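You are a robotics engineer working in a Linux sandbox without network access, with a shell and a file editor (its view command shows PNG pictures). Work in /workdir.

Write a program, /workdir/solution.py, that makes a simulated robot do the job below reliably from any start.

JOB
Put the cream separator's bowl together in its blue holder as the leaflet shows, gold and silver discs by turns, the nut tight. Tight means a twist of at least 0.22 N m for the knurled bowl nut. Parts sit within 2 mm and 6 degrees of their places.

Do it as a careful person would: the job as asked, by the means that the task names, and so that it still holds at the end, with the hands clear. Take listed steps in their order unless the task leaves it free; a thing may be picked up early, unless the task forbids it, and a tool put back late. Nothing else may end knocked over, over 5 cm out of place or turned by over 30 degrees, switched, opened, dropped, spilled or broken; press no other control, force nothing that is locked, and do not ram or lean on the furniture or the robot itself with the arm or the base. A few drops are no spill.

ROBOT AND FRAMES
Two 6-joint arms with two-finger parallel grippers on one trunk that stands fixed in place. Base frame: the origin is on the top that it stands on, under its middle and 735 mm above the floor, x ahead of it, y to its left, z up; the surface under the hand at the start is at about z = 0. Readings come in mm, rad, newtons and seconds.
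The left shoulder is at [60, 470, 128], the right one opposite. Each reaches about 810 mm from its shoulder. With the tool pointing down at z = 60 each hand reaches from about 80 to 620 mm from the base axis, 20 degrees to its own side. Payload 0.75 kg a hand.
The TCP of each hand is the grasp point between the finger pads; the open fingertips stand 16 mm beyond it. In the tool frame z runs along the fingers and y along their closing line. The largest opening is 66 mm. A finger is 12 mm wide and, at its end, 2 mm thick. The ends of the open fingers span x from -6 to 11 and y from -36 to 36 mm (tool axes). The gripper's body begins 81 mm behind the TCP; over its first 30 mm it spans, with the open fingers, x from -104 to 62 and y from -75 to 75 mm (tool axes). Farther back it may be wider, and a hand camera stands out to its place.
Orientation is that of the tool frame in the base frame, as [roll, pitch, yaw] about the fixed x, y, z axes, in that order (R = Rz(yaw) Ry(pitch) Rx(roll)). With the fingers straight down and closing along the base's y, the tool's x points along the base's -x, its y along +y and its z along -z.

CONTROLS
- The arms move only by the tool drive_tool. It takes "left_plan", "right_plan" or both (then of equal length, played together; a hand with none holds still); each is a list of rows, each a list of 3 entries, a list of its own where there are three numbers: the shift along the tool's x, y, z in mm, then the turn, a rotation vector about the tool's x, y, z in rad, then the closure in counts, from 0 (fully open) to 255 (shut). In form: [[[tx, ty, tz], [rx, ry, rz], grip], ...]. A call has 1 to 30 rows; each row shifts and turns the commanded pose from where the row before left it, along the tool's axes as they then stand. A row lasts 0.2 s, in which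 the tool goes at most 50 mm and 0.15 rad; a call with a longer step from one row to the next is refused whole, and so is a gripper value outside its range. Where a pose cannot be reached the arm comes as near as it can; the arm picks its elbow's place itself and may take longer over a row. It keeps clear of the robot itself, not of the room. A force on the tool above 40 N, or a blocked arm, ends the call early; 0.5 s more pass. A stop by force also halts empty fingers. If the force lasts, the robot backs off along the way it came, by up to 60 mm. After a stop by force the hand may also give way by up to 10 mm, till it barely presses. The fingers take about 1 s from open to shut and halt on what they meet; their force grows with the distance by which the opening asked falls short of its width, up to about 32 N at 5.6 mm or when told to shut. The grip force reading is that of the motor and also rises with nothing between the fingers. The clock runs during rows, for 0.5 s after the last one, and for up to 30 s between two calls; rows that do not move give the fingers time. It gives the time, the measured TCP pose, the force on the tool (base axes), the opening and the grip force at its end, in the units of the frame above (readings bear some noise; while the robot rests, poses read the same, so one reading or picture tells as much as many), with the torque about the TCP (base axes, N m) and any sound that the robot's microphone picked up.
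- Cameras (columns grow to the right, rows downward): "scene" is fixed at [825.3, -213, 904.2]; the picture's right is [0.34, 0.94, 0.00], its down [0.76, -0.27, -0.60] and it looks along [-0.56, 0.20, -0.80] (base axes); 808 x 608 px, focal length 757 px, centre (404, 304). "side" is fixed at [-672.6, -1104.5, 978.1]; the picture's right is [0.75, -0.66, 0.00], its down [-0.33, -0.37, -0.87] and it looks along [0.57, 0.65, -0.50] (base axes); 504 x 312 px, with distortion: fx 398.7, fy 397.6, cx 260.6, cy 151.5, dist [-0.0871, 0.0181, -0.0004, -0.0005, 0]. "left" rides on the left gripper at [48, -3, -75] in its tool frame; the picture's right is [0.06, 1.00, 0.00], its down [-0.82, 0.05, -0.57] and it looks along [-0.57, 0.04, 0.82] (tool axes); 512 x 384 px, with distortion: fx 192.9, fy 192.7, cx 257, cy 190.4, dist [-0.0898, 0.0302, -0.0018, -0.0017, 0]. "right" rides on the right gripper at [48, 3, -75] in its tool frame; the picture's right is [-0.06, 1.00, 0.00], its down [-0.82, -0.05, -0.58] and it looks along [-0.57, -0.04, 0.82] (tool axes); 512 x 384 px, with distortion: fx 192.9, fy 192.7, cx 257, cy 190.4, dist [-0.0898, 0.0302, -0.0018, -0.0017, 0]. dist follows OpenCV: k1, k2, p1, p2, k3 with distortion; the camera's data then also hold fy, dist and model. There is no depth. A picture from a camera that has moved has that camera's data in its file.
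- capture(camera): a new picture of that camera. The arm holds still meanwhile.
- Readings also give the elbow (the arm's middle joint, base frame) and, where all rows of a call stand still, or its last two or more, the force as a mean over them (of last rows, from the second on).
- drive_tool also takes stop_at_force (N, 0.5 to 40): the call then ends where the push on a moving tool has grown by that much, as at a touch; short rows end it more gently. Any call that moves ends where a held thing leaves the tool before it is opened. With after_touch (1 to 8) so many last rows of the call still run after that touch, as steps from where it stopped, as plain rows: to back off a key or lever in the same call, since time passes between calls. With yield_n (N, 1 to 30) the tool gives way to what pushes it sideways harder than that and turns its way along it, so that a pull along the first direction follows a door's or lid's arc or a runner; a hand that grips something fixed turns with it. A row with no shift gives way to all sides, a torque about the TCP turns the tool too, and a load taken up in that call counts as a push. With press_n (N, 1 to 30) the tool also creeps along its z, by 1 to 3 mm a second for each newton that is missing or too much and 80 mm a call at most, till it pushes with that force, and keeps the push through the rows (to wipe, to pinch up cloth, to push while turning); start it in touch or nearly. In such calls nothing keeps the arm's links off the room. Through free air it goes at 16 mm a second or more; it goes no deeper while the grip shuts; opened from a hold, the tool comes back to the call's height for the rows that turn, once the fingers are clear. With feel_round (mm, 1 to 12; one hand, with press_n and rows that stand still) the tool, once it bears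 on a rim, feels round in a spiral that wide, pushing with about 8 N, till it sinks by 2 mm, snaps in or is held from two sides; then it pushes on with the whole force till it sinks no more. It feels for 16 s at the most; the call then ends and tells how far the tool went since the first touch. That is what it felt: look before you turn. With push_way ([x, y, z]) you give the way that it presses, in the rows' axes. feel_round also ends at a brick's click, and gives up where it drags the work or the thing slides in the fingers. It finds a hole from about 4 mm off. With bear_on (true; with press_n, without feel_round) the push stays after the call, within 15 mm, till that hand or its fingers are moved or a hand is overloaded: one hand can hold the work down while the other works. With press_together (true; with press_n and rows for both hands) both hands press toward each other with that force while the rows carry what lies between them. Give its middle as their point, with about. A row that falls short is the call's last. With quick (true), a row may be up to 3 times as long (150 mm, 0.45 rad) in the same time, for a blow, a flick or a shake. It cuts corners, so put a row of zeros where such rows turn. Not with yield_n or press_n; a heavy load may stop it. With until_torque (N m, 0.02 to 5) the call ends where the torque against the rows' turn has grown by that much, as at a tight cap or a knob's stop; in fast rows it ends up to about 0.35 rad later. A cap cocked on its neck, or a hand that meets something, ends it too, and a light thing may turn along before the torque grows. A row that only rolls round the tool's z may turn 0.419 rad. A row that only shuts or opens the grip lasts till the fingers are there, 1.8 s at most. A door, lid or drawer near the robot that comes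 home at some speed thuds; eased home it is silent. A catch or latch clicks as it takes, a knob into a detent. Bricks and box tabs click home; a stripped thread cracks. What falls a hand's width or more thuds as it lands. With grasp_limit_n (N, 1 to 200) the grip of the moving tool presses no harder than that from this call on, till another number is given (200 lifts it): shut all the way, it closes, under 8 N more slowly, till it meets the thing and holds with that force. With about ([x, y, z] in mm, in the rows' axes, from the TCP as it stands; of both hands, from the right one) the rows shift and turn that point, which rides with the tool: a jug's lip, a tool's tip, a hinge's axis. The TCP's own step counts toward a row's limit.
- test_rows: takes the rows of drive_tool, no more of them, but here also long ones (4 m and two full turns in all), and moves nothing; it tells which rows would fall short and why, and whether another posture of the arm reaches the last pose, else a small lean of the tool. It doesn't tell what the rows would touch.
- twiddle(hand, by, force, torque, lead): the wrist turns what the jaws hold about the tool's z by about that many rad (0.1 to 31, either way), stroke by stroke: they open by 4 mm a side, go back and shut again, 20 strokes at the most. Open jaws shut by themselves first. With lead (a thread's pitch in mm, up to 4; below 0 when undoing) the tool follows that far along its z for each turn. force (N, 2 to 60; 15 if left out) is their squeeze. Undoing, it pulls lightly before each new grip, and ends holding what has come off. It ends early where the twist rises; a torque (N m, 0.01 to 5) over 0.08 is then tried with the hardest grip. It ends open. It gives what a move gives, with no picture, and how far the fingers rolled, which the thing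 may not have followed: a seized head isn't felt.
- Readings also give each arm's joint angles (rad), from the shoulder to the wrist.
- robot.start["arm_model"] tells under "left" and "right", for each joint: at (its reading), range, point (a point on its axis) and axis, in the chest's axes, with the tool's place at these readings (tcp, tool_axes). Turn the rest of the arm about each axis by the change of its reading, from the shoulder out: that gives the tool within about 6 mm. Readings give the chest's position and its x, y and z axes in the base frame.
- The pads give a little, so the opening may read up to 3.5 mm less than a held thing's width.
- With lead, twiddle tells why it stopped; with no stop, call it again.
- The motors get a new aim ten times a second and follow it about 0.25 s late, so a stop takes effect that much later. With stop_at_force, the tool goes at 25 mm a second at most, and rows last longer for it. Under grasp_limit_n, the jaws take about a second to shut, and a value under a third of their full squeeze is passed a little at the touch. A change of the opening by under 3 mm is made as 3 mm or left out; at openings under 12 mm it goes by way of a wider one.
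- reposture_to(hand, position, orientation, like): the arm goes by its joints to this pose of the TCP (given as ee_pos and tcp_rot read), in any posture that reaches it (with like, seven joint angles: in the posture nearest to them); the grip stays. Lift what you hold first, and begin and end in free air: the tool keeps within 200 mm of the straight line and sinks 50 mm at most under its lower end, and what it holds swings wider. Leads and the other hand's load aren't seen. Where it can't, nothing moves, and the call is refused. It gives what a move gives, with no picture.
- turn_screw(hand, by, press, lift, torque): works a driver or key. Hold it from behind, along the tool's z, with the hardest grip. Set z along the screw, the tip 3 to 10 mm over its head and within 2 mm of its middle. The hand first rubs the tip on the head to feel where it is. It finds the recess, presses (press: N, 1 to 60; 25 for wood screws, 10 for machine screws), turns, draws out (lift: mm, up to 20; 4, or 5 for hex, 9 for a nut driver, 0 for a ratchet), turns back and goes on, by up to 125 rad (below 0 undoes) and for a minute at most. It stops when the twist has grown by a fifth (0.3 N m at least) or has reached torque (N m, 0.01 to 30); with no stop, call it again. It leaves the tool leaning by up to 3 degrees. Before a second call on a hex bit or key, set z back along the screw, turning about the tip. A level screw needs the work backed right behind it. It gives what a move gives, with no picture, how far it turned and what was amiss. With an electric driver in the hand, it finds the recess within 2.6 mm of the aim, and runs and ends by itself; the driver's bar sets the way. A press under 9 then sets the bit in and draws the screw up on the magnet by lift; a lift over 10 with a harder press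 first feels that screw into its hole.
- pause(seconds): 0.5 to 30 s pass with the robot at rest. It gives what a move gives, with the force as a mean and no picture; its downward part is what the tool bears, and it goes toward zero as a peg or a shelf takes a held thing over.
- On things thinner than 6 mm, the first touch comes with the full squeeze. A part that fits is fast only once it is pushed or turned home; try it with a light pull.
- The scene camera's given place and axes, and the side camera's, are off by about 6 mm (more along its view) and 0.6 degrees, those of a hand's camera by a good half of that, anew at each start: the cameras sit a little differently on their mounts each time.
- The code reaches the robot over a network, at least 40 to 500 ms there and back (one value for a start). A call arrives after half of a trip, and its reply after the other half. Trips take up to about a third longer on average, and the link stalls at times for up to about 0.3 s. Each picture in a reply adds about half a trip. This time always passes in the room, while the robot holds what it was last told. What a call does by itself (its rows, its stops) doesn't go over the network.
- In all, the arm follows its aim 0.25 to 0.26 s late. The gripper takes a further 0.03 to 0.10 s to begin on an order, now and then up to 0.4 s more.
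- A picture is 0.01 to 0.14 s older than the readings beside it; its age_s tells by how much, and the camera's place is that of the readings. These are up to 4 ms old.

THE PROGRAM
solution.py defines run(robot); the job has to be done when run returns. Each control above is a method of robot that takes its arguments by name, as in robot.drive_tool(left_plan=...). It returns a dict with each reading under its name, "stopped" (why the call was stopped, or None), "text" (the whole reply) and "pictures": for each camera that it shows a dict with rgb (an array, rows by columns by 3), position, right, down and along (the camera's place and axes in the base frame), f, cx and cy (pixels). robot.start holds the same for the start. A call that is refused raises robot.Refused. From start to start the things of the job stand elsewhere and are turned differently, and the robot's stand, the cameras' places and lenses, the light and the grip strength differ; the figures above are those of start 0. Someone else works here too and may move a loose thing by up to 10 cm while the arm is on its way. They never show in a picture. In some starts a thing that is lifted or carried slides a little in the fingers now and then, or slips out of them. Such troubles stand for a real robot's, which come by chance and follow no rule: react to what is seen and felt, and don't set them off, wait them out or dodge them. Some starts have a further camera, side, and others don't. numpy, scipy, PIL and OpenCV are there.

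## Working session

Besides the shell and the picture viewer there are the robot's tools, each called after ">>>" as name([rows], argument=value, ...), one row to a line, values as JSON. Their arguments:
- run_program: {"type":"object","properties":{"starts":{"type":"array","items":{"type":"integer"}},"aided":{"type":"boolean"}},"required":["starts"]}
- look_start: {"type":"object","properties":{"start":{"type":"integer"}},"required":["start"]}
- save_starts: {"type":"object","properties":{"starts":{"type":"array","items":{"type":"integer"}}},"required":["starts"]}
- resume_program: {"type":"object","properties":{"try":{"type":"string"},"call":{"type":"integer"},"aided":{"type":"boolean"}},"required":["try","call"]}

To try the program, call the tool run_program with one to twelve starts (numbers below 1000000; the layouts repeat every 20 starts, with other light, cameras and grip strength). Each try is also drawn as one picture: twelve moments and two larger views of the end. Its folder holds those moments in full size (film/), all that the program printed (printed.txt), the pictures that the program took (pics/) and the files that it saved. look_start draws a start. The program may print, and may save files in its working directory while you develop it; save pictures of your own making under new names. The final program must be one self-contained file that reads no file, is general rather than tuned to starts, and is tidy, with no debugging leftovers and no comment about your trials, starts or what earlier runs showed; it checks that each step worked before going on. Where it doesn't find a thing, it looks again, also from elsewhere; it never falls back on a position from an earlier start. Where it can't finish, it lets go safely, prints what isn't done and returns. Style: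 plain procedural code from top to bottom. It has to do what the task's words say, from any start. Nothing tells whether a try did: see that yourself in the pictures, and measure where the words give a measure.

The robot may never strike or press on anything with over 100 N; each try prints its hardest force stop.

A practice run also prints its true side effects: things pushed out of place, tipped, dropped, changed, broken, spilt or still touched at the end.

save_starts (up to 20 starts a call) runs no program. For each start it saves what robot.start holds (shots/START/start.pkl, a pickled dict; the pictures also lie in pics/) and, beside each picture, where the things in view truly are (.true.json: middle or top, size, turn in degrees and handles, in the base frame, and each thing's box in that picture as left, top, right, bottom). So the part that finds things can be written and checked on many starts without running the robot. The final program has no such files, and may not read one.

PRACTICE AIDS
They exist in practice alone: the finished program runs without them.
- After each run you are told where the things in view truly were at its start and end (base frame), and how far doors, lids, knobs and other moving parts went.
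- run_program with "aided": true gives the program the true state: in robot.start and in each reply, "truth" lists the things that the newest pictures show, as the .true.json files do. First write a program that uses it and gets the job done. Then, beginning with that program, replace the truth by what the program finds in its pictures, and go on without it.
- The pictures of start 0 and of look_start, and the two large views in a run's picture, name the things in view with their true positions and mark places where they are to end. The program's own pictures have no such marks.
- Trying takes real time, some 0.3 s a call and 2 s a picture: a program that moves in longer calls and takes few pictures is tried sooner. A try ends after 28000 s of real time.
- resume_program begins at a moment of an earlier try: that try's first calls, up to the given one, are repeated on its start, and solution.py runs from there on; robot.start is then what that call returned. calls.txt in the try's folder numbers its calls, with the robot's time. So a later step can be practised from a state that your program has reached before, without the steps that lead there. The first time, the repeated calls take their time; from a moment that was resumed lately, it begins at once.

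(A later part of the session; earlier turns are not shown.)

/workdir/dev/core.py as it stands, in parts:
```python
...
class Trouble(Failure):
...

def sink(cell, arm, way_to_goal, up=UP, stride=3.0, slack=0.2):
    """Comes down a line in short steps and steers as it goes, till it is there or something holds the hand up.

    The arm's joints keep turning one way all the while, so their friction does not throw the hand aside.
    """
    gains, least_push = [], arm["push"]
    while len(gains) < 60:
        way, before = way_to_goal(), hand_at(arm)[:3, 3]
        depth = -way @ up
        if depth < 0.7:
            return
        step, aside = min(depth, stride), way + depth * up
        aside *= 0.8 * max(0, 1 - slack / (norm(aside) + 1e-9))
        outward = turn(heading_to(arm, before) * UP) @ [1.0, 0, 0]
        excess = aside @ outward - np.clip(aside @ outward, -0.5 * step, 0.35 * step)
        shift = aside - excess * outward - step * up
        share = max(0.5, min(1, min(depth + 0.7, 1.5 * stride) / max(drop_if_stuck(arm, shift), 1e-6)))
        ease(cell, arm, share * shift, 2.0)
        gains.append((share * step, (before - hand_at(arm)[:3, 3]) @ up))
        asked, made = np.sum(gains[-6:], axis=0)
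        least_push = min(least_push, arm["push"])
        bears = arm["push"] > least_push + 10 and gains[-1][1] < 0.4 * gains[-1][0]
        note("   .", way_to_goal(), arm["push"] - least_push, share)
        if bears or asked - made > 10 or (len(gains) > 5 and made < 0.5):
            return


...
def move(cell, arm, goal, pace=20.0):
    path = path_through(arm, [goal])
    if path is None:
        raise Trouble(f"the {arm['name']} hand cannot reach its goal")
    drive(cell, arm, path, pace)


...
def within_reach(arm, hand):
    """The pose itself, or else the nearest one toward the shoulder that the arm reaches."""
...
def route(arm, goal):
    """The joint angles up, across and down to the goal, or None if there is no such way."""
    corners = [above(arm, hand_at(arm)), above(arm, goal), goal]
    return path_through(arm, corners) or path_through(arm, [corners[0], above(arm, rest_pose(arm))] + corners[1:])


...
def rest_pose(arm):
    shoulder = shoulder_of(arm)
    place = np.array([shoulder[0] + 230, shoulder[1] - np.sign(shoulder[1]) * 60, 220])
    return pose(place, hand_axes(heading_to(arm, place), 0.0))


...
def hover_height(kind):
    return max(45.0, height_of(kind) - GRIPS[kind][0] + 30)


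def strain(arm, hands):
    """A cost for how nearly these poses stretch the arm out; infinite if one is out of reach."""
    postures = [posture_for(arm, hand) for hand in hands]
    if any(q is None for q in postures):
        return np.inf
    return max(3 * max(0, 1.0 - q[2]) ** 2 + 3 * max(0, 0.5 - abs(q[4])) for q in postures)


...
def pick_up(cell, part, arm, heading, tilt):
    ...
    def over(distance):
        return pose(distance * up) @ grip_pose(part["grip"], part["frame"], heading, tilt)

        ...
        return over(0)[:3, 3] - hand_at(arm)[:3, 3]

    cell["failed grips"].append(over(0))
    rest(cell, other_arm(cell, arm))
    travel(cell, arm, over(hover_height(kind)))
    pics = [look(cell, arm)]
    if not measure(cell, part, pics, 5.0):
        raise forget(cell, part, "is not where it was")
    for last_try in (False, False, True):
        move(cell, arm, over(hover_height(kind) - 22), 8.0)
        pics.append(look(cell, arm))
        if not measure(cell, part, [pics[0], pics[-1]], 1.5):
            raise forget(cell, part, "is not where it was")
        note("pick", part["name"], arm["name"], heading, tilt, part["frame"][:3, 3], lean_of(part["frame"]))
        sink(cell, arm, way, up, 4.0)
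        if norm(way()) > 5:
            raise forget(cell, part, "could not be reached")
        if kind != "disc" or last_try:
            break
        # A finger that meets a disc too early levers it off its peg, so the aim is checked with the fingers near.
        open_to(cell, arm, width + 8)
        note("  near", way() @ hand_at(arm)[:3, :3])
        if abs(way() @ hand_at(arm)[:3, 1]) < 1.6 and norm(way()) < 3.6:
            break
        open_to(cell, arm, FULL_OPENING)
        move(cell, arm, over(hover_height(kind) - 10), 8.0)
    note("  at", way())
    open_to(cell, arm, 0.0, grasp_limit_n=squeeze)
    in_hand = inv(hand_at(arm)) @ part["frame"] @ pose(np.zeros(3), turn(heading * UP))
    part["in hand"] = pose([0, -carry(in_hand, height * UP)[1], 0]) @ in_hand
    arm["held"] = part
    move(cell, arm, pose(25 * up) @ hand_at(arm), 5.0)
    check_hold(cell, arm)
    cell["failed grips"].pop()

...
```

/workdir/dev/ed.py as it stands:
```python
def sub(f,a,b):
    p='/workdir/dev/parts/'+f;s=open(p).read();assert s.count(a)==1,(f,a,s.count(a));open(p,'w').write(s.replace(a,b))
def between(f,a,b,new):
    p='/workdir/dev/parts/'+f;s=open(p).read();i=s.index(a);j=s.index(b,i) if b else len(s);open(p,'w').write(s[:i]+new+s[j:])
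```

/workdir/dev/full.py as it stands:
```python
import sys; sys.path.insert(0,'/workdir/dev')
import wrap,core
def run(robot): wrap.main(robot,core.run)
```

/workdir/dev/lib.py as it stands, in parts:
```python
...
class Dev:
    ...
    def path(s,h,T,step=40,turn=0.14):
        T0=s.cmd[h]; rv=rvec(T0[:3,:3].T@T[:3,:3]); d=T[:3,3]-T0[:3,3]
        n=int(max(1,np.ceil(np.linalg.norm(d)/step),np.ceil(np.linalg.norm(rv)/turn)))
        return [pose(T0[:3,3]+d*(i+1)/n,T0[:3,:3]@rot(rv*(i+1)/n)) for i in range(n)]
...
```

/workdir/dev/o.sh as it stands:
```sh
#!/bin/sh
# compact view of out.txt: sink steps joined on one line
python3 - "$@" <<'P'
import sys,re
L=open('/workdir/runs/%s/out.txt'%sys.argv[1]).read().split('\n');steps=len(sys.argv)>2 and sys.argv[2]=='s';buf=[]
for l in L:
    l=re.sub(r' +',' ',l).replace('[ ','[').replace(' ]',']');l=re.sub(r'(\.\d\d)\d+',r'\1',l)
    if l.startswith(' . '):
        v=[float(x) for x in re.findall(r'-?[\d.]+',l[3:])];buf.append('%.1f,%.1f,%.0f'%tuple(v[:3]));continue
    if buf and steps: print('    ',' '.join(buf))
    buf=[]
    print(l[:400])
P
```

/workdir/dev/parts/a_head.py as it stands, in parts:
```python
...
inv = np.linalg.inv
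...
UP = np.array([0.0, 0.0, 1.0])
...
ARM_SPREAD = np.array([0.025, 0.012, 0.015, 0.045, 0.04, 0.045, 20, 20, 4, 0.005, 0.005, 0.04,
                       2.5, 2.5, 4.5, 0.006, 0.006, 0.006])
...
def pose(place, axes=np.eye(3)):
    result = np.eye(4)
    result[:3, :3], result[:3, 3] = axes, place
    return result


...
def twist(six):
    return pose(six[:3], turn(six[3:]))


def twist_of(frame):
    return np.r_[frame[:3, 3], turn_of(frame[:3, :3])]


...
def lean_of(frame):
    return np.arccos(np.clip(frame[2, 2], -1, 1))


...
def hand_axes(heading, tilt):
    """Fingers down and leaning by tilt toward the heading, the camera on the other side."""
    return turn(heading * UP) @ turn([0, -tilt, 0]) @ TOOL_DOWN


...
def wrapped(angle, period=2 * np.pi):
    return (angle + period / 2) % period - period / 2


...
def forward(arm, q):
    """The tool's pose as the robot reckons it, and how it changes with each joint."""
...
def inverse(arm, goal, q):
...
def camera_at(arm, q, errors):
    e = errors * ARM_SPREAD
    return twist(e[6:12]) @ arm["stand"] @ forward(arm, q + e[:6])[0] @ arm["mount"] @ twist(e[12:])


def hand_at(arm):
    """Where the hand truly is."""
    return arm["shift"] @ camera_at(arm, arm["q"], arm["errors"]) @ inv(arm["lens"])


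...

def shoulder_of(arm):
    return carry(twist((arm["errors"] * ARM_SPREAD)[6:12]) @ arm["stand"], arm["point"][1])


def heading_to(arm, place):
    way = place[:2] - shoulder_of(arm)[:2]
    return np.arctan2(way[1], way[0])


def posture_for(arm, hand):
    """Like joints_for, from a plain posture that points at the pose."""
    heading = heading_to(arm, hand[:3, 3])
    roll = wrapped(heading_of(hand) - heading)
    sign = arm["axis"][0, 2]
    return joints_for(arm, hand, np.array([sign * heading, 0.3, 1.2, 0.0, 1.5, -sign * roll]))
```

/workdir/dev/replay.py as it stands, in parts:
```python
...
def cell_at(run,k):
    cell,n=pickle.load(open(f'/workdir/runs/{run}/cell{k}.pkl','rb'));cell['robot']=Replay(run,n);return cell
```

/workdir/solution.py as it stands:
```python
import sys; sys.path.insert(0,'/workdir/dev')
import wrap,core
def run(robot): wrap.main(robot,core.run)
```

```bash
cd /workdir; cp dev/core.py /tmp/core_old.py; cat > /tmp/e.py <<'E'
import sys; sys.path.insert(0,'/workdir/dev')
from ed import *
between('a_head.py','def hand_at(arm):','def shoulder_of(arm):','''def hand_at(arm, q=None):
    """Where the hand truly is, now or at these joint readings."""
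    return arm["shift"] @ camera_at(arm, arm["q"] if q is None else q, arm["errors"]) @ inv(arm["lens"])


def with_calm_wrist(arm, q):
    """A nearly straight wrist would spin to lean the hand sideways, so it gives up that lean and keeps the place."""
    roll = wrapped(q[3], np.pi) * np.clip((abs(q[4] * np.cos(q[3])) - 0.15) / 0.25, 0, 1)
    if abs(roll - q[3]) < 1e-6:
        return q
    place = forward(arm, q)[0][:3, 3]
    q = np.r_[q[:3], roll, q[4] * np.cos(q[3] - roll), wrapped(q[5] + q[3] - roll)]
    for _ in range(3):
        frame, jacobian = forward(arm, q)
        q[:3] += np.linalg.solve(jacobian[:3, :3], place - frame[:3, 3])
    return q


def joints_for(arm, hand, q, least_bend=0.25):
    """The joint readings at which the hand truly has this pose, or None if it is out of reach."""
    e = arm["errors"] * ARM_SPREAD
    camera = inv(arm["shift"] @ twist(e[6:12]) @ arm["stand"]) @ hand @ arm["lens"]
    q = inverse(arm, camera @ inv(arm["mount"] @ twist(e[12:])), q + e[:6])
    if q is None:
        return None
    q = with_calm_wrist(arm, q) - e[:6]
    inside = np.all(q > arm["range"][:, 0] + 0.05) and np.all(q < arm["range"][:, 1] - 0.05)
    return q if inside and q[2] > least_bend else None


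''')
sub('a_head.py','''    """Like joints_for, from a plain posture that points at the pose."""''','''    """Like joints_for, from a plain posture that points at the pose, and with some bend of the elbow to spare."""''')
sub('a_head.py','''0.3, 1.2, 0.0, 1.5, -sign * roll]))''','''0.3, 1.2, 0.0, 1.5, -sign * roll]), 0.42)''')
sub('f_grip.py','''    if any(q is None for q in postures):
''','''    if any(q is None or lean_of(inv(hand) @ hand_at(arm, q)) > 0.06 for q, hand in zip(postures, hands)):
''')
sub('c_motion.py','def sink(cell, arm, way_to_goal, up=UP, stride=3.0, slack=0.2):','def sink(cell, arm, way_to_goal, up=UP, stride=3.0, slack=0.2, give=10.0):')
sub('c_motion.py','asked - made > 10 or','asked - made > give or')
sub('f_grip.py','''    for last_try in (False, False, True):
        move(cell, arm, over(hover_height(kind) - 22), 8.0)
''','''    for attempt in range(3):
        move(cell, arm, over(hover_height(kind) - (10 if attempt else 22)), 8.0)
''')
sub('f_grip.py','''        sink(cell, arm, way, up, 4.0)
''','''        sink(cell, arm, way, up, 4.0, give=17.0)
''')
sub('f_grip.py','if kind != "disc" or last_try:','if kind != "disc" or attempt == 2:')
sub('f_grip.py','''        move(cell, arm, over(hover_height(kind) - 10), 8.0)
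''','''        move(cell, arm, over(hover_height(kind)), 8.0)
        move(cell, arm, within_reach(arm, over(hover_height(kind) + 40)), 12.0)
''')
E
python3 /tmp/e.py; sh dev/build.sh; cat > /tmp/r.py <<'E'
import sys; sys.path.insert(0,'/workdir/dev');sys.path.insert(0,'/tmp')
from pv import *
import core,core_old,replay,pickle
cell=replay.cell_at('044_start165',5)
arm=cell['arms'][1]
p=np.array(route(arm,rest_pose(arm)));print(p[::4],np.abs(np.diff(p,axis=0)).max(0))
for arm in cell['arms']:
    q=np.array([.5,.2,1.5,2.8,.6,.4]);print(twist_of(inv(forward(arm,q)[0])@forward(arm,with_calm_wrist(arm,q))[0]),with_calm_wrist(arm,q))
    q=np.array([.5,.2,1.5,1.0,.03,.4]);print(twist_of(inv(forward(arm,q)[0])@forward(arm,with_calm_wrist(arm,q))[0]))
rng=np.random.default_rng(0)
def rnd(arm):
    while True:
        place=np.array([rng.uniform(-140,120),np.sign(shoulder_of(arm)[1])*rng.uniform(-60,400),rng.uniform(25,130)])
        h=pose(place,hand_axes(heading_to(arm,place)+rng.normal()*.5,rng.uniform(0,1.3)))
        if strain(arm,[h])<np.inf: return h
for M in(core_old,core):
    rng=np.random.default_rng(0);fail=0;jump=[];n=0
    for k in range(120):
        arm=cell['arms'][k%2];a,b=rnd(arm),rnd(arm);arm['q']=posture_for(arm,a)
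        for goal in(b,rest_pose(arm)):
            p=M.route(arm,goal);n+=1
            if p is None: fail+=1;break
            jump.append(np.abs(np.diff([arm['q']]+p,axis=0)).max());arm['q']=p[-1]
    print(M.__name__,n,'fail',fail,'jump',np.percentile(jump,[50,90,97,100]))
E
python3 /tmp/r.py
```

```text
[[ 0.99  0.1   2.29  0.02 -0.27 -0.01]
 [ 0.98  0.02  2.25 -0.06 -0.15  0.07]
 [ 0.98 -0.05  2.21 -0.06 -0.04  0.07]
 [ 0.95 -0.13  2.2  -0.06  0.12  0.09]
 [ 0.95 -0.21  2.2  -0.27  0.31  0.32]
 [ 0.93 -0.27  2.2  -0.32  0.49  0.39]
 [ 0.89 -0.33  2.19 -0.26  0.65  0.35]
 [ 0.83 -0.37  2.17 -0.21  0.81  0.31]
 [ 0.76 -0.4   2.14 -0.17  0.96  0.27]
 [ 0.67 -0.42  2.11 -0.13  1.1   0.23]
 [ 0.57 -0.43  2.08 -0.1   1.24  0.18]
 [ 0.46 -0.42  2.05 -0.08  1.37  0.13]
 [ 0.34 -0.41  2.01 -0.07  1.48  0.08]] [0.03 0.02 0.01 0.07 0.05 0.08]
[-0.  0.  0.  0.  0.  0.] [ 0.5   0.2   1.5  -0.34 -0.6  -2.74]
[ 0.    0.   -0.   -0.   -0.02  0.  ]
[ 0. -0.  0. -0.  0. -0.] [ 0.5   0.2   1.5  -0.34 -0.6  -2.74]
[ 0.    0.   -0.    0.   -0.02 -0.  ]
core_old 225 fail 21 jump [0.06 0.17 0.56 0.75]
core 240 fail 0 jump [0.06 0.16 0.26 0.37]
```

```bash
cd /workdir; python3 dev/res.py 044_start165 5 7; sh dev/o.sh 044_start167 s | awk '/===== 3 /,/===== 4 /' | cut -c1-230 | head -24; echo; sh dev/o.sh 044_start167 s | awk '/===== 7 /,/===== 8 /' | cut -c1-230 | head -26; for s in 167 169; do sh dev/o.sh 044_start$s s | awk '/===== 13 /,/===== 14 /' | cut -c1-200 | head -20; done
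```

```text
044_start165 322
===== 3 gold disc # 191
pick gold disc left -0.78 0.48 [95.08 170.3 25.67] 0.0
     0.6,-0.5,-13 0.6,-0.2,-10 -0.1,-0.1,-6 -0.2,-0.1,-2 -0.2,0.2,-0
 shake [-0.3 0.8 -1.3] [-5.68 2.73 0.78] 58.0
 near [-1. -0.38 -0.82]
 at [0.1 -0.63 1.19]
 shake [0.5 0.7 -0.7] [-0.22 0.78 -4.84] 47.7
hold gold disc 0.74 [0.58 -0.17 -1.92 -0.01 0.09 0.] 47.7
hold gold disc 0.73 [-0.05 -0.05 0.05 0. 0. -0.] 47.7
     0.1,0.2,-29 -0.0,0.8,-23 0.4,-0.3,-17 0.2,-0.1,-13 -0.4,0.3,-7 -0.1,-0.8,-0
 down 85.5 [-0.12 -0.78 -0.41] 0.00
hold gold disc 0.68 [0.03 0.03 0.04 0. 0. -0.] 47.7
     -0.9,-0.6,-6 -1.2,0.4,-5 0.3,0.3,-2 0.3,0.8,-2 -0.6,1.5,-2 -0.5,1.3,-1 -0.5,1.3,-1 -0.6,1.3,-1
 down 77.5 [-0.62 1.29 -0.66] 0.01
     -0.6,1.0,-9 -0.3,0.7,-8 -0.2,0.4,-7 0.7,-0.2,-4 0.6,-0.1,-3 0.6,0.3,-2
 down 68.5 [0.57 0.27 -1.83] 0.02
     -0.3,-0.5,-29 -0.7,-0.2,-27
#233 STOPPED stopped in row 4 (left hand): the held thing left the tool; the commanded pose is now the measured one
 shake [0.2 0. -0.1] [0. 0. 0.] 65.9
sits True silver disc [0.74 0.21 -4.02] 0.0 0.70
sits True silver disc [0.92 -0.47 -4.2] 0.0 0.71
Trying again: the gold disc is not on its seat.
pick gold disc right 0.78 0.0 [3.82 2.45 101.46] 0.62
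     1.1,1.8,-15 0.1,0.3,-10 0.1,0.1,-7 -0.1,0.1,-3 0.3,-0.2,0

===== 7 gold disc # 469
pick gold disc left 0.0 0.48 [95.54 255.06 25.29] 0.0
     1.8,0.8,-15 0.6,0.6,-10 0.2,-0.2,-7 0.1,-0.5,-2 0.2,-0.8,1
 shake [-0.6 0.6 -0.9] [-5.94 5.82 -4.41] 57.0
 near [-1.4 -1.43 -1.04]
 at [0.77 -1.45 1.55]
 shake [0.4 1. 0.1] [-2.51 1.07 -3.47] 49.1
hold gold disc 0.78 [-6.87 0.62 5.09 -0. 0.49 0.] 49.1
     2.3,1.4,-30 0.7,-0.2,-24 0.2,0.8,-17 0.0,0.1,-12 -0.1,0.8,-6 -0.7,0.7,-0
 down 85.5 [-0.66 0.7 -0.14] 0.00
     -0.0,-1.2,-4 0.6,-0.7,-3 0.4,-0.1,-1 0.4,0.1,-1
 down 77.5 [0.39 0.06 -0.64] 0.00
     0.5,0.8,-9 0.5,1.7,-9 0.2,1.9,-9 0.1,2.0,-8
 down 68.5 [0.07 2.04 -8.35] 0.02
Trying again: the gold disc did not go on.
     0.4,-0.0,-31 0.6,-0.5,-26 1.1,0.1,-20 -1.3,-0.7,-14 -1.8,-1.0,-7 0.0,-0.3,-2 0.1,0.4,0
 down 85.5 [0.07 0.38 0.23] 0.00
hold gold disc 0.77 [1.86 -0.41 0.35 -0.01 -0.12 0.01] 49.1
Trying again: the gold disc has slid in the fingers.
put [-109.11 0.92 30.3] 0.23 0.84 0.0
hold gold disc 0.68 [4.42 0.37 -7.61 -0. 0.07 0.] 49.1
     -0.5,3.0,-29 -0.8,3.5,-24 -0.9,2.0,-16 -0.8,1.7,-12 -0.8,1.7,-9 -1.0,2.3,-8 -1.0,2.0,-5 -1.1,1.3,-2 -0.8,1.4,-0
 shake [-0.1 1.6 -0.7] [-3.92 -5.76 31.47] 65.9
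pick gold disc right 2.35 0.0 [-100.03 2.78 9.25] 0.0
     -0.1,2.1,-17 0.6,1.3,-12 0.4,0.1,-8 -0.3,-1.2,-5 -1.1,-3.3,-4 -0.7,-2.6,-2 -0.7,-2.5,-2
 shake [-0.6 -1.7 -0.1] [-6.41 15.13 13.12] 57.8
===== 13 nut # 811
pick nut right 0.98 0.0 [-46.21 -345.25 9.23] 0.0
     0.5,0.4,-15 -0.7,-1.2,-12 0.4,-0.6,-7 -0.3,-0.1,-3 -0.6,0.7,0
 at [-0.61 0.67 0.41]
 shake [-1. -0.2 -1.1] [-7.63 -0.88 0.58] 33.2
hold nut 0.76 [-0.44 -0.93 0.2 -0.08 0.03 -0.] 33.2
hold nut 0.67 [-0.19 0.87 -0.81 0.07 0.06 0.] 33.2
     -1.3,-0.8,2
 down 118 [-1.32 -0.85 2.35] 0.07
Trying again: the nut has slid in the fingers.
     -3.0,0.9,-3 -0.4,1.0,0
 down 118 [-0.4 0.96 0.] 0.00
hold nut 0.74 [-0.03 -0.06 -0. 0. -0. -0.] 33.2
     -0.6,0.3,-7 -0.3,0.5,-6 -0.3,0.2,-4 -0.2,-0.2,-4 -0.2,-0.9,-2 0.8,0.2,1
 down 110 [0.84 0.18 1.22] 0.00
     0.3,-0.2,-5 -0.5,-0.4,-5 -0.6,-0.4,-5 -0.7,-0.4,-5 -0.6,-0.5,-5 -0.7,-0.5,-5
 down 103.5 [-0.7 -0.48 -4.54] 0.03
 shake [-1.5 -3.2 0.5] [8.56 9.96 16.41] 65.9
sits True nut [0.01 0.24 -0.36] 0.0 0.88
===== 14 tighten # 852
===== 13 nut # 684
pick nut right 0.78 0.0 [-115.27 -210.14 9.18] 0.0
     1.9,-0.6,-17 0.5,-0.7,-12 0.2,0.4,-8 0.2,0.6,-4 -0.3,-0.2,-1 -0.6,-0.1,0
 at [-0.62 -0.13 0.43]
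 shake [-0.8 -0.3 -0.1] [-8.02 -0.2 8.96] 33.1
     0.3,-2.1,-0
 down 118 [0.34 -2.15 -0.15] 0.01
Trying again: the nut has slid in the fingers.
     -2.0,-0.9,-12 -1.0,0.3,-6 0.1,1.1,0
 down 118 [0.13 1.07 0.17] 0.01
     0.1,0.5,-8 -0.1,-0.6,-8 -0.2,-0.9,-8 -0.8,-0.4,-5 -0.2,0.5,-1 -1.2,1.9,-0
 down 110 [-1.25 1.86 -0.44] 0.02
     -1.3,1.8,-7 -1.6,0.7,-6 -0.2,-0.7,-6 -0.1,-1.0,-5 -0.1,-1.1,-5 -0.1,-1.2,-5
 down 103.5 [-0.14 -1.24 -5.26] 0.04
 shake [-3.2 -3.3 3.19] [3.35 7.55 29.8] 65.9
sits True nut [-0.19 0.47 0.01] 0.0 0.87
===== 14 tighten # 727
```

>>> resume_program(try="044_start165", call=322)

```text
start 165: the program ran to its end; ended at 856 s after 124 calls; force stops 0; side effects: none; picture: runs/045_start165/film.png
truly, at the start (base frame, mm): bowl spindle middle [461.0, -156.0, 64.0], turned 102.0 degrees; sealing ring middle [415.0, -360.0, 22.0], turned -90.0 degrees; milk distributor middle [455.0, -437.0, 39.0], turned 125.0 degrees; pipped disc middle [340.0, 170.0, 32.0], turned -90.0 degrees; plain disc middle [250.0, 85.0, 32.0], turned -90.0 degrees; pipped disc middle [250.0, 255.0, 32.0], turned -90.0 degrees; plain disc middle [340.0, 85.0, 32.0], turned -90.0 degrees; pipped disc middle [430.0, 170.0, 32.0], turned -90.0 degrees; plain disc middle [340.0, 255.0, 32.0], turned -90.0 degrees; pipped disc middle [430.0, 85.0, 32.0], turned -90.0 degrees; plain disc middle [250.0, 170.0, 32.0], turned -90.0 degrees; necked top disc middle [430.0, 255.0, 39.0], turned -90.0 degrees; bowl hood middle [293.0, -238.0, 46.0], turned -56.0 degrees; knurled bowl nut middle [272.0, -420.0, 18.0], turned -143.0 degrees; separator bowl holder middle [335.0, -85.0, 24.0], turned -90.0 degrees; separator parts board middle [345.0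, -85.0, 20.0], turned -90.0 degrees
truly, at the end (base frame, mm): bowl spindle middle [335.0, -85.0, 83.0], turned 180.0 degrees; sealing ring middle [335.0, -85.0, 50.0], turned -127.0 degrees; milk distributor middle [335.0, -85.0, 83.0], turned 179.0 degrees; pipped disc middle [335.0, -85.0, 73.0], turned -76.0 degrees; plain disc middle [335.0, -85.0, 78.0], turned -103.0 degrees; pipped disc middle [250.0, 255.0, 32.0], turned -90.0 degrees; plain disc middle [335.0, -86.0, 69.0], turned -125.0 degrees; pipped disc middle [430.0, 170.0, 32.0], turned -90.0 degrees; plain disc middle [340.0, 255.0, 32.0], turned -90.0 degrees; pipped disc middle [335.0, -86.0, 64.0], turned -109.0 degrees; plain disc middle [250.0, 170.0, 32.0], turned -90.0 degrees; necked top disc middle [430.0, 255.0, 39.0], turned -90.0 degrees; bowl hood middle [293.0, -238.0, 46.0], turned -56.0 degrees; knurled bowl nut middle [272.0, -420.0, 18.0], turned -143.0 degrees; separator bowl holder middle [335.0, -85.0, 24.0], turned -90.0 degrees; separator parts board middle [345.0, -85.0, 20.0], turned -90.0 degrees
None calls 125 cpu 10
```

```bash
cd /workdir; sh dev/o.sh 045_start165 s | grep -A8 "^pick" | cut -c1-200 | head -30; cp dev/full.py solution.py; df -h /workdir | tail -1
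```

```text
pick gold disc left -1.37 0.48 [5.34 254.64 25.41] 0.0
     0.8,0.6,-16 1.6,0.8,-12 0.4,0.6,-9 -0.1,0.1,-4 -0.9,0.4,-1 -0.0,-0.4,0
 shake [-0.3 -0.4 -0.4] [-7.24 2.51 6.37] 58.5
 near [-0.22 0.3 -0.5]
 at [0.29 0.09 0.54]
 shake [-0.2 -0.2 -0.3] [-2.07 0.14 -0.63] 48.5
hold gold disc 0.96 [-2.32 -0.02 0.41 0. 0.02 -0.] 48.5
     0.9,0.1,-25 0.7,1.0,-22 0.6,0.4,-16 -0.2,0.1,-12 0.0,-0.3,-6 -0.8,0.4,-5 -0.2,-0.3,1
 down 85.5 [-0.24 -0.3 1.42] 0.00
--
pick silver disc right 1.17 0.24 [-84.95 170.03 25.8] 0.0
     -0.6,1.0,-11 -0.3,0.0,-9 -0.7,-0.8,-5 0.7,-0.3,-1 0.1,0.0,1
 shake [-0.6 -0.8 -3.3] [-6.24 -4.64 11.57] 57.4
 near [-1.81 -0.37 -3.69]
 shake [0.1 0.4 -1.4] [-1.59 -6.95 3.88] 65.5
pick silver disc right 1.17 0.24 [-84.9 170.06 25.78] 0.0
     -0.1,-1.7,-43 -1.9,-0.5,-40 -1.3,0.3,-35 -0.3,0.7,-32 0.6,0.3,-30 -0.5,0.9,-24 -0.2,0.9,-19 0.5,-0.4,-16 -0.2,-1.0,-13 -0.8,-0.1,-9 0.3,0.5,-4 0.9,-0.4,-1 -0.7,0.8,2
 shake [-1.1 -2.4 -0.5] [-6.14 4.96 12.42] 57.4
 near [-3.71 0.73 -2.06]
 shake [-0.2 -0.8 0.2] [-1.5 2.98 1.4] 65.5
pick silver disc right 1.17 0.24 [-84.89 170.04 25.84] 0.0
     -0.8,-0.2,-37 0.7,-0.9,-33 0.7,0.2,-28 0.3,0.7,-25 -0.2,0.2,-21 -0.2,-0.2,-17 -0.2,0.3,-13 -0.7,-0.4,-9 -0.5,0.6,-5 -0.8,0.9,-0
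 at [-0.83 0.89 -0.31]
 shake [-1.4 -0.6 -0.8] [5.78 11.01 2.1] 48.8
     0.2,-0.0,-33 0.6,0.1,-26 0.3,-0.1,-20 -0.3,-0.8,-13 0.1,0.1,-7 0.3,-0.1,-1 -0.0,-0.3,-1
 down 85.5 [-0.04 -0.26 -0.56] 0.01
     0.5,0.0,-6 0.4,-0.4,-5 -0.7,0.9,-3 -1.2,0.6,-1
 down 77.5 [-1.17 0.58 -0.64] 0.01
     -0.4,0.5,-7 -0.2,0.6,-3 -0.1,0.1,-0
/dev/vda        252G  4.2G   77G   6% /
```

>>> run_program(starts=[170,171,172,173,174,175,176,177,178,179])

```text
start 170: the program ran to its end; ended at 1182 s after 762 calls; force stops 0; side effects: none; picture: runs/046_start170/film.png
truly, at the start (base frame, mm): bowl spindle middle [458.0, -178.0, 64.0], turned -8.0 degrees; sealing ring middle [415.0, -260.0, 22.0], turned -90.0 degrees; milk distributor middle [476.0, -443.0, 35.0], turned -32.0 degrees; pipped disc middle [340.0, 270.0, 32.0], turned -90.0 degrees; plain disc middle [250.0, 185.0, 32.0], turned -90.0 degrees; pipped disc middle [250.0, 355.0, 32.0], turned -90.0 degrees; plain disc middle [340.0, 185.0, 32.0], turned -90.0 degrees; pipped disc middle [430.0, 270.0, 32.0], turned -90.0 degrees; plain disc middle [340.0, 355.0, 32.0], turned -90.0 degrees; pipped disc middle [430.0, 185.0, 32.0], turned -90.0 degrees; plain disc middle [250.0, 270.0, 32.0], turned -90.0 degrees; necked top disc middle [430.0, 355.0, 39.0], turned -90.0 degrees; bowl hood middle [210.0, -165.0, 46.0], turned -140.0 degrees; knurled bowl nut middle [260.0, -312.0, 18.0], turned -73.0 degrees; separator bowl holder middle [335.0, 15.0, 24.0], turned -90.0 degrees; separator parts board middle [345.0, 15.0, 20.0], turned -90.0 degrees
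truly, at the end (base frame, mm): bowl spindle middle [335.0, 15.0, 83.0], turned -3.0 degrees; sealing ring middle [335.0, 15.0, 49.0], turned -124.0 degrees; milk distributor middle [335.0, 14.0, 83.0], turned 26.0 degrees; pipped disc middle [335.0, 14.0, 73.0], turned -108.0 degrees; plain disc middle [335.0, 14.0, 77.0], turned -94.0 degrees; pipped disc middle [335.0, 14.0, 91.0], turned -121.0 degrees; plain disc middle [336.0, 14.0, 68.0], turned -107.0 degrees; pipped disc middle [335.0, 14.0, 82.0], turned -119.0 degrees; plain disc middle [335.0, 14.0, 95.0], turned -133.0 degrees; pipped disc middle [335.0, 13.0, 64.0], turned -121.0 degrees; plain disc middle [335.0, 14.0, 86.0], turned -108.0 degrees; necked top disc middle [335.0, 14.0, 107.0], turned -124.0 degrees; bowl hood middle [335.0, 14.0, 89.0], turned -152.0 degrees; knurled bowl nut middle [335.0, 15.0, 135.0], turned -52.0 degrees; separator parts board middle [345.0, 15.0, 20.0], turned -90.0 degrees; separator bowl holder middle [335.0, 15.0, 24.0], turned -90.0 degrees
None calls 763 cpu 77

start 171: the program ran to its end; ended at 1314 s after 800 calls; force stops 0; side effects: none; picture: runs/046_start171/film.png
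truly, at the start (base frame, mm): bowl spindle middle [452.0, -179.0, 64.0], turned -20.0 degrees; sealing ring middle [415.0, -360.0, 22.0], turned -90.0 degrees; milk distributor middle [508.0, -463.0, 36.0], turned 55.0 degrees; pipped disc middle [340.0, 170.0, 32.0], turned -90.0 degrees; plain disc middle [250.0, 85.0, 32.0], turned -90.0 degrees; pipped disc middle [250.0, 255.0, 32.0], turned -90.0 degrees; plain disc middle [340.0, 85.0, 32.0], turned -90.0 degrees; pipped disc middle [430.0, 170.0, 32.0], turned -90.0 degrees; plain disc middle [340.0, 255.0, 32.0], turned -90.0 degrees; pipped disc middle [430.0, 85.0, 32.0], turned -90.0 degrees; plain disc middle [250.0, 170.0, 32.0], turned -90.0 degrees; necked top disc middle [430.0, 255.0, 39.0], turned -90.0 degrees; bowl hood middle [245.0, -215.0, 46.0], turned 95.0 degrees; knurled bowl nut middle [288.0, -511.0, 18.0], turned -77.0 degrees; separator bowl holder middle [335.0, -85.0, 24.0], turned -90.0 degrees; separator parts board middle [345.0, -85.0, 20.0], turned -90.0 degrees
truly, at the end (base frame, mm): bowl spindle middle [335.0, -85.0, 83.0], turned -3.0 degrees; sealing ring middle [334.0, -86.0, 49.0], turned -134.0 degrees; milk distributor middle [335.0, -85.0, 83.0], turned 98.0 degrees; pipped disc middle [335.0, -85.0, 73.0], turned -84.0 degrees; plain disc middle [334.0, -85.0, 77.0], turned -110.0 degrees; pipped disc middle [334.0, -84.0, 91.0], turned -142.0 degrees; plain disc middle [334.0, -84.0, 68.0], turned -114.0 degrees; pipped disc middle [334.0, -85.0, 82.0], turned -89.0 degrees; plain disc middle [335.0, -84.0, 95.0], turned -160.0 degrees; pipped disc middle [335.0, -85.0, 64.0], turned -108.0 degrees; plain disc middle [335.0, -84.0, 86.0], turned -52.0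 degrees; necked top disc middle [335.0, -85.0, 107.0], turned -156.0 degrees; bowl hood middle [335.0, -86.0, 89.0], turned 99.0 degrees; knurled bowl nut middle [335.0, -85.0, 135.0], turned -137.0 degrees; separator bowl holder middle [335.0, -85.0, 24.0], turned -90.0 degrees; separator parts board middle [345.0, -85.0, 20.0], turned -90.0 degrees
None calls 801 cpu 107

start 172: the program ran to its end; ended at 1095 s after 737 calls; force stops 0; side effects: none; picture: runs/046_start172/film.png
truly, at the start (base frame, mm): bowl spindle middle [365.0, -139.0, 64.0], turned -29.0 degrees; sealing ring middle [415.0, -260.0, 22.0], turned -90.0 degrees; milk distributor middle [436.0, -439.0, 36.0], turned -72.0 degrees; pipped disc middle [340.0, 270.0, 32.0], turned -90.0 degrees; plain disc middle [250.0, 185.0, 32.0], turned -90.0 degrees; pipped disc middle [250.0, 355.0, 32.0], turned -90.0 degrees; plain disc middle [340.0, 185.0, 32.0], turned -90.0 degrees; pipped disc middle [430.0, 270.0, 32.0], turned -90.0 degrees; plain disc middle [340.0, 355.0, 32.0], turned -90.0 degrees; pipped disc middle [430.0, 185.0, 32.0], turned -90.0 degrees; plain disc middle [250.0, 270.0, 32.0], turned -90.0 degrees; necked top disc middle [430.0, 355.0, 39.0], turned -90.0 degrees; bowl hood middle [226.0, -157.0, 46.0], turned -43.0 degrees; knurled bowl nut middle [293.0, -333.0, 18.0], turned 87.0 degrees; separator bowl holder middle [335.0, 15.0, 24.0], turned -90.0 degrees; separator parts board middle [345.0, 15.0, 20.0], turned -90.0 degrees
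truly, at the end (base frame, mm): bowl spindle middle [335.0, 15.0, 83.0], turned 0.0 degrees; sealing ring middle [335.0, 16.0, 50.0], turned -120.0 degrees; milk distributor middle [335.0, 16.0, 83.0], turned -10.0 degrees; pipped disc middle [334.0, 16.0, 73.0], turned -101.0 degrees; plain disc middle [334.0, 16.0, 77.0], turned -75.0 degrees; pipped disc middle [334.0, 15.0, 86.0], turned -128.0 degrees; plain disc middle [334.0, 16.0, 68.0], turned -90.0 degrees; pipped disc middle [334.0, 16.0, 82.0], turned -102.0 degrees; plain disc middle [340.0, 355.0, 32.0], turned -90.0 degrees; pipped disc middle [334.0, 16.0, 64.0], turned -100.0 degrees; plain disc middle [250.0, 270.0, 32.0], turned -90.0 degrees; necked top disc middle [430.0, 355.0, 39.0], turned -90.0 degrees; bowl hood middle [226.0, -157.0, 46.0], turned -43.0 degrees; knurled bowl nut middle [293.0, -333.0, 18.0], turned 87.0 degrees; separator parts board middle [345.0, 15.0, 20.0], turned -90.0 degrees; separator bowl holder middle [335.0, 15.0, 24.0], turned -90.0 degrees
None calls 738 cpu 126

start 173: the program ran to its end; ended at 1399 s after 739 calls; force stops 0; side effects: none; picture: runs/046_start173/film.png
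truly, at the start (base frame, mm): bowl spindle middle [458.0, -145.0, 64.0], turned 28.0 degrees; sealing ring middle [415.0, -360.0, 22.0], turned -90.0 degrees; milk distributor middle [472.0, -543.0, 35.0], turned 39.0 degrees; pipped disc middle [340.0, 170.0, 32.0], turned -90.0 degrees; plain disc middle [250.0, 85.0, 32.0], turned -90.0 degrees; pipped disc middle [250.0, 255.0, 32.0], turned -90.0 degrees; plain disc middle [340.0, 85.0, 32.0], turned -90.0 degrees; pipped disc middle [430.0, 170.0, 32.0], turned -90.0 degrees; plain disc middle [340.0, 255.0, 32.0], turned -90.0 degrees; pipped disc middle [430.0, 85.0, 32.0], turned -90.0 degrees; plain disc middle [250.0, 170.0, 32.0], turned -90.0 degrees; necked top disc middle [430.0, 255.0, 39.0], turned -90.0 degrees; bowl hood middle [180.0, -226.0, 44.0], turned 148.0 degrees; knurled bowl nut middle [271.0, -351.0, 18.0], turned -153.0 degrees; separator bowl holder middle [335.0, -85.0, 24.0], turned -90.0 degrees; separator parts board middle [345.0, -85.0, 20.0], turned -90.0 degrees
truly, at the end (base frame, mm): bowl spindle middle [335.0, -85.0, 83.0], turned -3.0 degrees; sealing ring middle [335.0, -85.0, 49.0], turned -132.0 degrees; milk distributor middle [335.0, -85.0, 83.0], turned 97.0 degrees; pipped disc middle [334.0, -85.0, 73.0], turned -80.0 degrees; plain disc middle [334.0, -85.0, 77.0], turned -107.0 degrees; pipped disc middle [334.0, -85.0, 91.0], turned -83.0 degrees; plain disc middle [334.0, -84.0, 68.0], turned -109.0 degrees; pipped disc middle [334.0, -85.0, 82.0], turned -102.0 degrees; plain disc middle [334.0, -85.0, 95.0], turned -150.0 degrees; pipped disc middle [334.0, -84.0, 64.0], turned -110.0 degrees; plain disc middle [334.0, -84.0, 86.0], turned -115.0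 degrees; necked top disc middle [335.0, -85.0, 107.0], turned -103.0 degrees; bowl hood middle [334.0, -85.0, 89.0], turned 129.0 degrees; knurled bowl nut middle [335.0, -85.0, 135.0], turned 84.0 degrees; separator bowl holder middle [335.0, -85.0, 24.0], turned -90.0 degrees; separator parts board middle [345.0, -85.0, 20.0], turned -90.0 degrees
None calls 740 cpu 108

start 174: the program ran to its end; ended at 1244 s after 816 calls; force stops 0; side effects: none; picture: runs/046_start174/film.png
truly, at the start (base frame, mm): bowl spindle middle [371.0, -130.0, 64.0], turned 143.0 degrees; sealing ring middle [415.0, -260.0, 22.0], turned -90.0 degrees; milk distributor middle [491.0, -264.0, 39.0], turned -76.0 degrees; pipped disc middle [340.0, 270.0, 32.0], turned -90.0 degrees; plain disc middle [250.0, 185.0, 32.0], turned -90.0 degrees; pipped disc middle [250.0, 355.0, 32.0], turned -90.0 degrees; plain disc middle [340.0, 185.0, 32.0], turned -90.0 degrees; pipped disc middle [430.0, 270.0, 32.0], turned -90.0 degrees; plain disc middle [340.0, 355.0, 32.0], turned -90.0 degrees; pipped disc middle [430.0, 185.0, 32.0], turned -90.0 degrees; plain disc middle [250.0, 270.0, 32.0], turned -90.0 degrees; necked top disc middle [430.0, 355.0, 39.0], turned -90.0 degrees; bowl hood middle [264.0, -188.0, 46.0], turned -170.0 degrees; knurled bowl nut middle [296.0, -407.0, 18.0], turned 131.0 degrees; separator bowl holder middle [335.0, 15.0, 24.0], turned -90.0 degrees; separator parts board middle [345.0, 15.0, 20.0], turned -90.0 degrees
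truly, at the end (base frame, mm): bowl spindle middle [335.0, 15.0, 83.0], turned 178.0 degrees; sealing ring middle [335.0, 15.0, 49.0], turned -124.0 degrees; milk distributor middle [335.0, 15.0, 83.0], turned -28.0 degrees; pipped disc middle [335.0, 15.0, 73.0], turned -118.0 degrees; plain disc middle [335.0, 15.0, 77.0], turned -97.0 degrees; pipped disc middle [334.0, 15.0, 91.0], turned -118.0 degrees; plain disc middle [335.0, 15.0, 68.0], turned -109.0 degrees; pipped disc middle [335.0, 15.0, 82.0], turned -106.0 degrees; plain disc middle [335.0, 15.0, 95.0], turned -130.0 degrees; plain disc middle [335.0, 15.0, 86.0], turned -108.0 degrees; necked top disc middle [335.0, 15.0, 107.0], turned -130.0 degrees; bowl hood middle [335.0, 15.0, 89.0], turned -157.0 degrees; knurled bowl nut middle [335.0, 15.0, 135.0], turned -165.0 degrees; separator parts board middle [345.0, 15.0, 20.0], turned -90.0 degrees; separator bowl holder middle [335.0, 15.0, 24.0], turned -90.0 degrees
None calls 817 cpu 82

start 175: the program ran to its end; ended at 1421 s after 835 calls; force stops 0; side effects: none; picture: runs/046_start175/film.png
truly, at the start (base frame, mm): bowl spindle middle [427.0, -215.0, 64.0], turned 131.0 degrees; sealing ring middle [415.0, -360.0, 22.0], turned -90.0 degrees; milk distributor middle [345.0, -463.0, 39.0], turned 73.0 degrees; pipped disc middle [340.0, 170.0, 32.0], turned -90.0 degrees; plain disc middle [250.0, 85.0, 32.0], turned -90.0 degrees; pipped disc middle [250.0, 255.0, 32.0], turned -90.0 degrees; plain disc middle [340.0, 85.0, 32.0], turned -90.0 degrees; pipped disc middle [430.0, 170.0, 32.0], turned -90.0 degrees; plain disc middle [340.0, 255.0, 32.0], turned -90.0 degrees; pipped disc middle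 [430.0, 85.0, 32.0], turned -90.0 degrees; plain disc middle [250.0, 170.0, 32.0], turned -90.0 degrees; necked top disc middle [430.0, 255.0, 39.0], turned -90.0 degrees; bowl hood middle [245.0, -233.0, 46.0], turned -72.0 degrees; knurled bowl nut middle [287.0, -366.0, 18.0], turned 46.0 degrees; separator bowl holder middle [335.0, -85.0, 24.0], turned -90.0 degrees; separator parts board middle [345.0, -85.0, 20.0], turned -90.0 degrees
truly, at the end (base frame, mm): bowl spindle middle [335.0, -85.0, 83.0], turned 178.0 degrees; sealing ring middle [335.0, -86.0, 49.0], turned -130.0 degrees; milk distributor middle [334.0, -85.0, 83.0], turned 130.0 degrees; pipped disc middle [335.0, -85.0, 73.0], turned -80.0 degrees; plain disc middle [335.0, -85.0, 77.0], turned -106.0 degrees; pipped disc middle [334.0, -85.0, 91.0], turned -139.0 degrees; plain disc middle [335.0, -85.0, 68.0], turned -113.0 degrees; pipped disc middle [334.0, -85.0, 82.0], turned -157.0 degrees; plain disc middle [335.0, -85.0, 95.0], turned -155.0 degrees; pipped disc middle [334.0, -85.0, 64.0], turned -109.0 degrees; plain disc middle [335.0, -85.0, 86.0], turned -113.0 degrees; necked top disc middle [334.0, -85.0, 107.0], turned -99.0 degrees; bowl hood middle [334.0, -85.0, 89.0], turned -79.0 degrees; knurled bowl nut middle [335.0, -85.0, 135.0], turned -68.0 degrees; separator bowl holder middle [335.0, -85.0, 24.0], turned -90.0 degrees; separator parts board middle [345.0, -85.0, 20.0], turned -90.0 degrees
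None calls 836 cpu 114

start 176: the program ran to its end; ended at 1331 s after 770 calls; force stops 0; side effects: none; picture: runs/046_start176/film.png
truly, at the start (base frame, mm): bowl spindle middle [358.0, -110.0, 64.0], turned -16.0 degrees; sealing ring middle [415.0, -260.0, 22.0], turned -90.0 degrees; milk distributor middle [473.0, -390.0, 39.0], turned 90.0 degrees; pipped disc middle [340.0, 270.0, 32.0], turned -90.0 degrees; plain disc middle [250.0, 185.0, 32.0], turned -90.0 degrees; pipped disc middle [250.0, 355.0, 32.0], turned -90.0 degrees; plain disc middle [340.0, 185.0, 32.0], turned -90.0 degrees; pipped disc middle [430.0, 270.0, 32.0], turned -90.0 degrees; plain disc middle [340.0, 355.0, 32.0], turned -90.0 degrees; pipped disc middle [430.0, 185.0, 32.0], turned -90.0 degrees; plain disc middle [250.0, 270.0, 32.0], turned -90.0 degrees; necked top disc middle [430.0, 355.0, 39.0], turned -90.0 degrees; bowl hood middle [219.0, -189.0, 46.0], turned -158.0 degrees; knurled bowl nut middle [280.0, -350.0, 18.0], turned -110.0 degrees; separator bowl holder middle [335.0, 15.0, 24.0], turned -90.0 degrees; separator parts board middle [345.0, 15.0, 20.0], turned -90.0 degrees
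truly, at the end (base frame, mm): bowl spindle middle [335.0, 15.0, 83.0], turned -2.0 degrees; sealing ring middle [335.0, 15.0, 49.0], turned -123.0 degrees; milk distributor middle [335.0, 14.0, 83.0], turned 135.0 degrees; pipped disc middle [335.0, 14.0, 73.0], turned -117.0 degrees; plain disc middle [335.0, 15.0, 77.0], turned -96.0 degrees; pipped disc middle [335.0, 14.0, 91.0], turned -117.0 degrees; plain disc middle [335.0, 14.0, 68.0], turned -109.0 degrees; pipped disc middle [335.0, 14.0, 82.0], turned -118.0 degrees; plain disc middle [335.0, 14.0, 95.0], turned -130.0 degrees; pipped disc middle [335.0, 15.0, 64.0], turned -118.0 degrees; plain disc middle [335.0, 14.0, 86.0], turned -108.0 degrees; necked top disc middle [336.0, 15.0, 107.0], turned -141.0 degrees; bowl hood middle [335.0, 14.0, 89.0], turned -158.0 degrees; knurled bowl nut middle [335.0, 15.0, 135.0], turned -81.0 degrees; separator parts board middle [345.0, 15.0, 20.0], turned -90.0 degrees; separator bowl holder middle [335.0, 15.0, 24.0], turned -90.0 degrees
None calls 771 cpu 79

start 177: the program ran to its end; ended at 1397 s after 827 calls; force stops 0; side effects: none; picture: runs/046_start177/film.png
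truly, at the start (base frame, mm): bowl spindle middle [376.0, -216.0, 64.0], turned 87.0 degrees; sealing ring middle [415.0, -310.0, 22.0], turned -90.0 degrees; milk distributor middle [325.0, -440.0, 39.0], turned 75.0 degrees; pipped disc middle [340.0, 220.0, 32.0], turned -90.0 degrees; plain disc middle [250.0, 135.0, 32.0], turned -90.0 degrees; pipped disc middle [250.0, 305.0, 32.0], turned -90.0 degrees; plain disc middle [340.0, 135.0, 32.0], turned -90.0 degrees; pipped disc middle [430.0, 220.0, 32.0], turned -90.0 degrees; plain disc middle [340.0, 305.0, 32.0], turned -90.0 degrees; pipped disc middle [430.0, 135.0, 32.0], turned -90.0 degrees; plain disc middle [250.0, 220.0, 32.0], turned -90.0 degrees; necked top disc middle [430.0, 305.0, 39.0], turned -90.0 degrees; bowl hood middle [252.0, -174.0, 46.0], turned 162.0 degrees; knurled bowl nut middle [272.0, -310.0, 18.0], turned 163.0 degrees; separator bowl holder middle [335.0, -35.0, 24.0], turned -90.0 degrees; separator parts board middle [345.0, -35.0, 20.0], turned -90.0 degrees
truly, at the end (base frame, mm): bowl spindle middle [335.0, -35.0, 83.0], turned 88.0 degrees; sealing ring middle [335.0, -35.0, 49.0], turned -128.0 degrees; milk distributor middle [335.0, -36.0, 83.0], turned 122.0 degrees; pipped disc middle [335.0, -35.0, 73.0], turned -109.0 degrees; plain disc middle [335.0, -35.0, 77.0], turned -99.0 degrees; pipped disc middle [336.0, -35.0, 91.0], turned -112.0 degrees; plain disc middle [335.0, -35.0, 68.0], turned -112.0 degrees; pipped disc middle [335.0, -35.0, 82.0], turned -109.0 degrees; plain disc middle [336.0, -35.0, 95.0], turned -121.0 degrees; pipped disc middle [336.0, -35.0, 64.0], turned -105.0 degrees; plain disc middle [336.0, -35.0, 86.0], turned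 -99.0 degrees; necked top disc middle [336.0, -36.0, 107.0], turned -133.0 degrees; bowl hood middle [335.0, -35.0, 89.0], turned 131.0 degrees; knurled bowl nut middle [335.0, -35.0, 135.0], turned 92.0 degrees; separator bowl holder middle [335.0, -35.0, 24.0], turned -90.0 degrees; separator parts board middle [345.0, -35.0, 20.0], turned -90.0 degrees
None calls 828 cpu 115

start 178: the program ran to its end; ended at 1194 s after 753 calls; force stops 0; side effects: none; picture: runs/046_start178/film.png
truly, at the start (base frame, mm): bowl spindle middle [474.0, -259.0, 64.0], turned 98.0 degrees; sealing ring middle [415.0, -360.0, 22.0], turned -90.0 degrees; milk distributor middle [342.0, -487.0, 39.0], turned 135.0 degrees; pipped disc middle [340.0, 170.0, 32.0], turned -90.0 degrees; plain disc middle [250.0, 85.0, 32.0], turned -90.0 degrees; pipped disc middle [250.0, 255.0, 32.0], turned -90.0 degrees; plain disc middle [340.0, 85.0, 32.0], turned -90.0 degrees; pipped disc middle [430.0, 170.0, 32.0], turned -90.0 degrees; plain disc middle [340.0, 255.0, 32.0], turned -90.0 degrees; pipped disc middle [430.0, 85.0, 32.0], turned -90.0 degrees; plain disc middle [250.0, 170.0, 32.0], turned -90.0 degrees; necked top disc middle [430.0, 255.0, 39.0], turned -90.0 degrees; bowl hood middle [237.0, -262.0, 46.0], turned 16.0 degrees; knurled bowl nut middle [301.0, -360.0, 18.0], turned 18.0 degrees; separator bowl holder middle [335.0, -85.0, 24.0], turned -90.0 degrees; separator parts board middle [345.0, -85.0, 20.0], turned -90.0 degrees
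truly, at the end (base frame, mm): bowl spindle middle [335.0, -85.0, 83.0], turned 88.0 degrees; sealing ring middle [334.0, -85.0, 49.0], turned -131.0 degrees; milk distributor middle [335.0, -85.0, 83.0], turned -169.0 degrees; pipped disc middle [335.0, -86.0, 73.0], turned -81.0 degrees; plain disc middle [335.0, -86.0, 77.0], turned -111.0 degrees; pipped disc middle [335.0, -86.0, 91.0], turned -76.0 degrees; plain disc middle [335.0, -86.0, 68.0], turned -106.0 degrees; pipped disc middle [335.0, -86.0, 82.0], turned -157.0 degrees; plain disc middle [336.0, -86.0, 95.0], turned -140.0 degrees; pipped disc middle [335.0, -86.0, 64.0], turned -116.0 degrees; plain disc middle [335.0, -86.0, 86.0], turned -67.0 degrees; necked top disc middle [335.0, -86.0, 107.0], turned -97.0 degrees; bowl hood middle [335.0, -86.0, 89.0], turned 23.0 degrees; knurled bowl nut middle [335.0, -85.0, 135.0], turned -88.0 degrees; separator bowl holder middle [335.0, -85.0, 24.0], turned -90.0 degrees; separator parts board middle [345.0, -85.0, 20.0], turned -90.0 degrees
None calls 754 cpu 105

start 179: the program ran to its end; ended at 1489 s after 941 calls; force stops 0; side effects: none; picture: runs/046_start179/film.png
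truly, at the start (base frame, mm): bowl spindle middle [369.0, -68.0, 64.0], turned 51.0 degrees; sealing ring middle [415.0, -210.0, 22.0], turned -90.0 degrees; milk distributor middle [519.0, -224.0, 30.0], turned 12.0 degrees; pipped disc middle [340.0, 320.0, 32.0], turned -90.0 degrees; plain disc middle [250.0, 235.0, 32.0], turned -90.0 degrees; pipped disc middle [250.0, 405.0, 32.0], turned -90.0 degrees; plain disc middle [340.0, 235.0, 32.0], turned -90.0 degrees; pipped disc middle [430.0, 320.0, 32.0], turned -90.0 degrees; plain disc middle [340.0, 405.0, 32.0], turned -90.0 degrees; pipped disc middle [430.0, 235.0, 32.0], turned -90.0 degrees; plain disc middle [250.0, 320.0, 32.0], turned -90.0 degrees; necked top disc middle [430.0, 405.0, 39.0], turned -90.0 degrees; bowl hood middle [297.0, -339.0, 46.0], turned 58.0 degrees; knurled bowl nut middle [260.0, -137.0, 18.0], turned -108.0 degrees; separator bowl holder middle [335.0, 65.0, 24.0], turned -90.0 degrees; separator parts board middle [345.0, 65.0, 20.0], turned -90.0 degrees
truly, at the end (base frame, mm): bowl spindle middle [335.0, 65.0, 83.0], turned 87.0 degrees; sealing ring middle [335.0, 66.0, 49.0], turned -124.0 degrees; milk distributor middle [335.0, 64.0, 83.0], turned 55.0 degrees; pipped disc middle [335.0, 64.0, 73.0], turned -130.0 degrees; pipped disc middle [334.0, 64.0, 91.0], turned -129.0 degrees; plain disc middle [334.0, 64.0, 68.0], turned -114.0 degrees; pipped disc middle [334.0, 64.0, 82.0], turned -129.0 degrees; plain disc middle [334.0, 65.0, 95.0], turned 48.0 degrees; pipped disc middle [334.0, 64.0, 64.0], turned -142.0 degrees; plain disc middle [334.0, 64.0, 86.0], turned -116.0 degrees; necked top disc middle [334.0, 65.0, 107.0], turned -135.0 degrees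; bowl hood middle [334.0, 64.0, 89.0], turned 91.0 degrees; knurled bowl nut middle [335.0, 65.0, 135.0], turned -175.0 degrees; separator bowl holder middle [335.0, 65.0, 24.0], turned -90.0 degrees; separator parts board middle [345.0, 65.0, 20.0], turned -90.0 degrees
None calls 942 cpu 119
```

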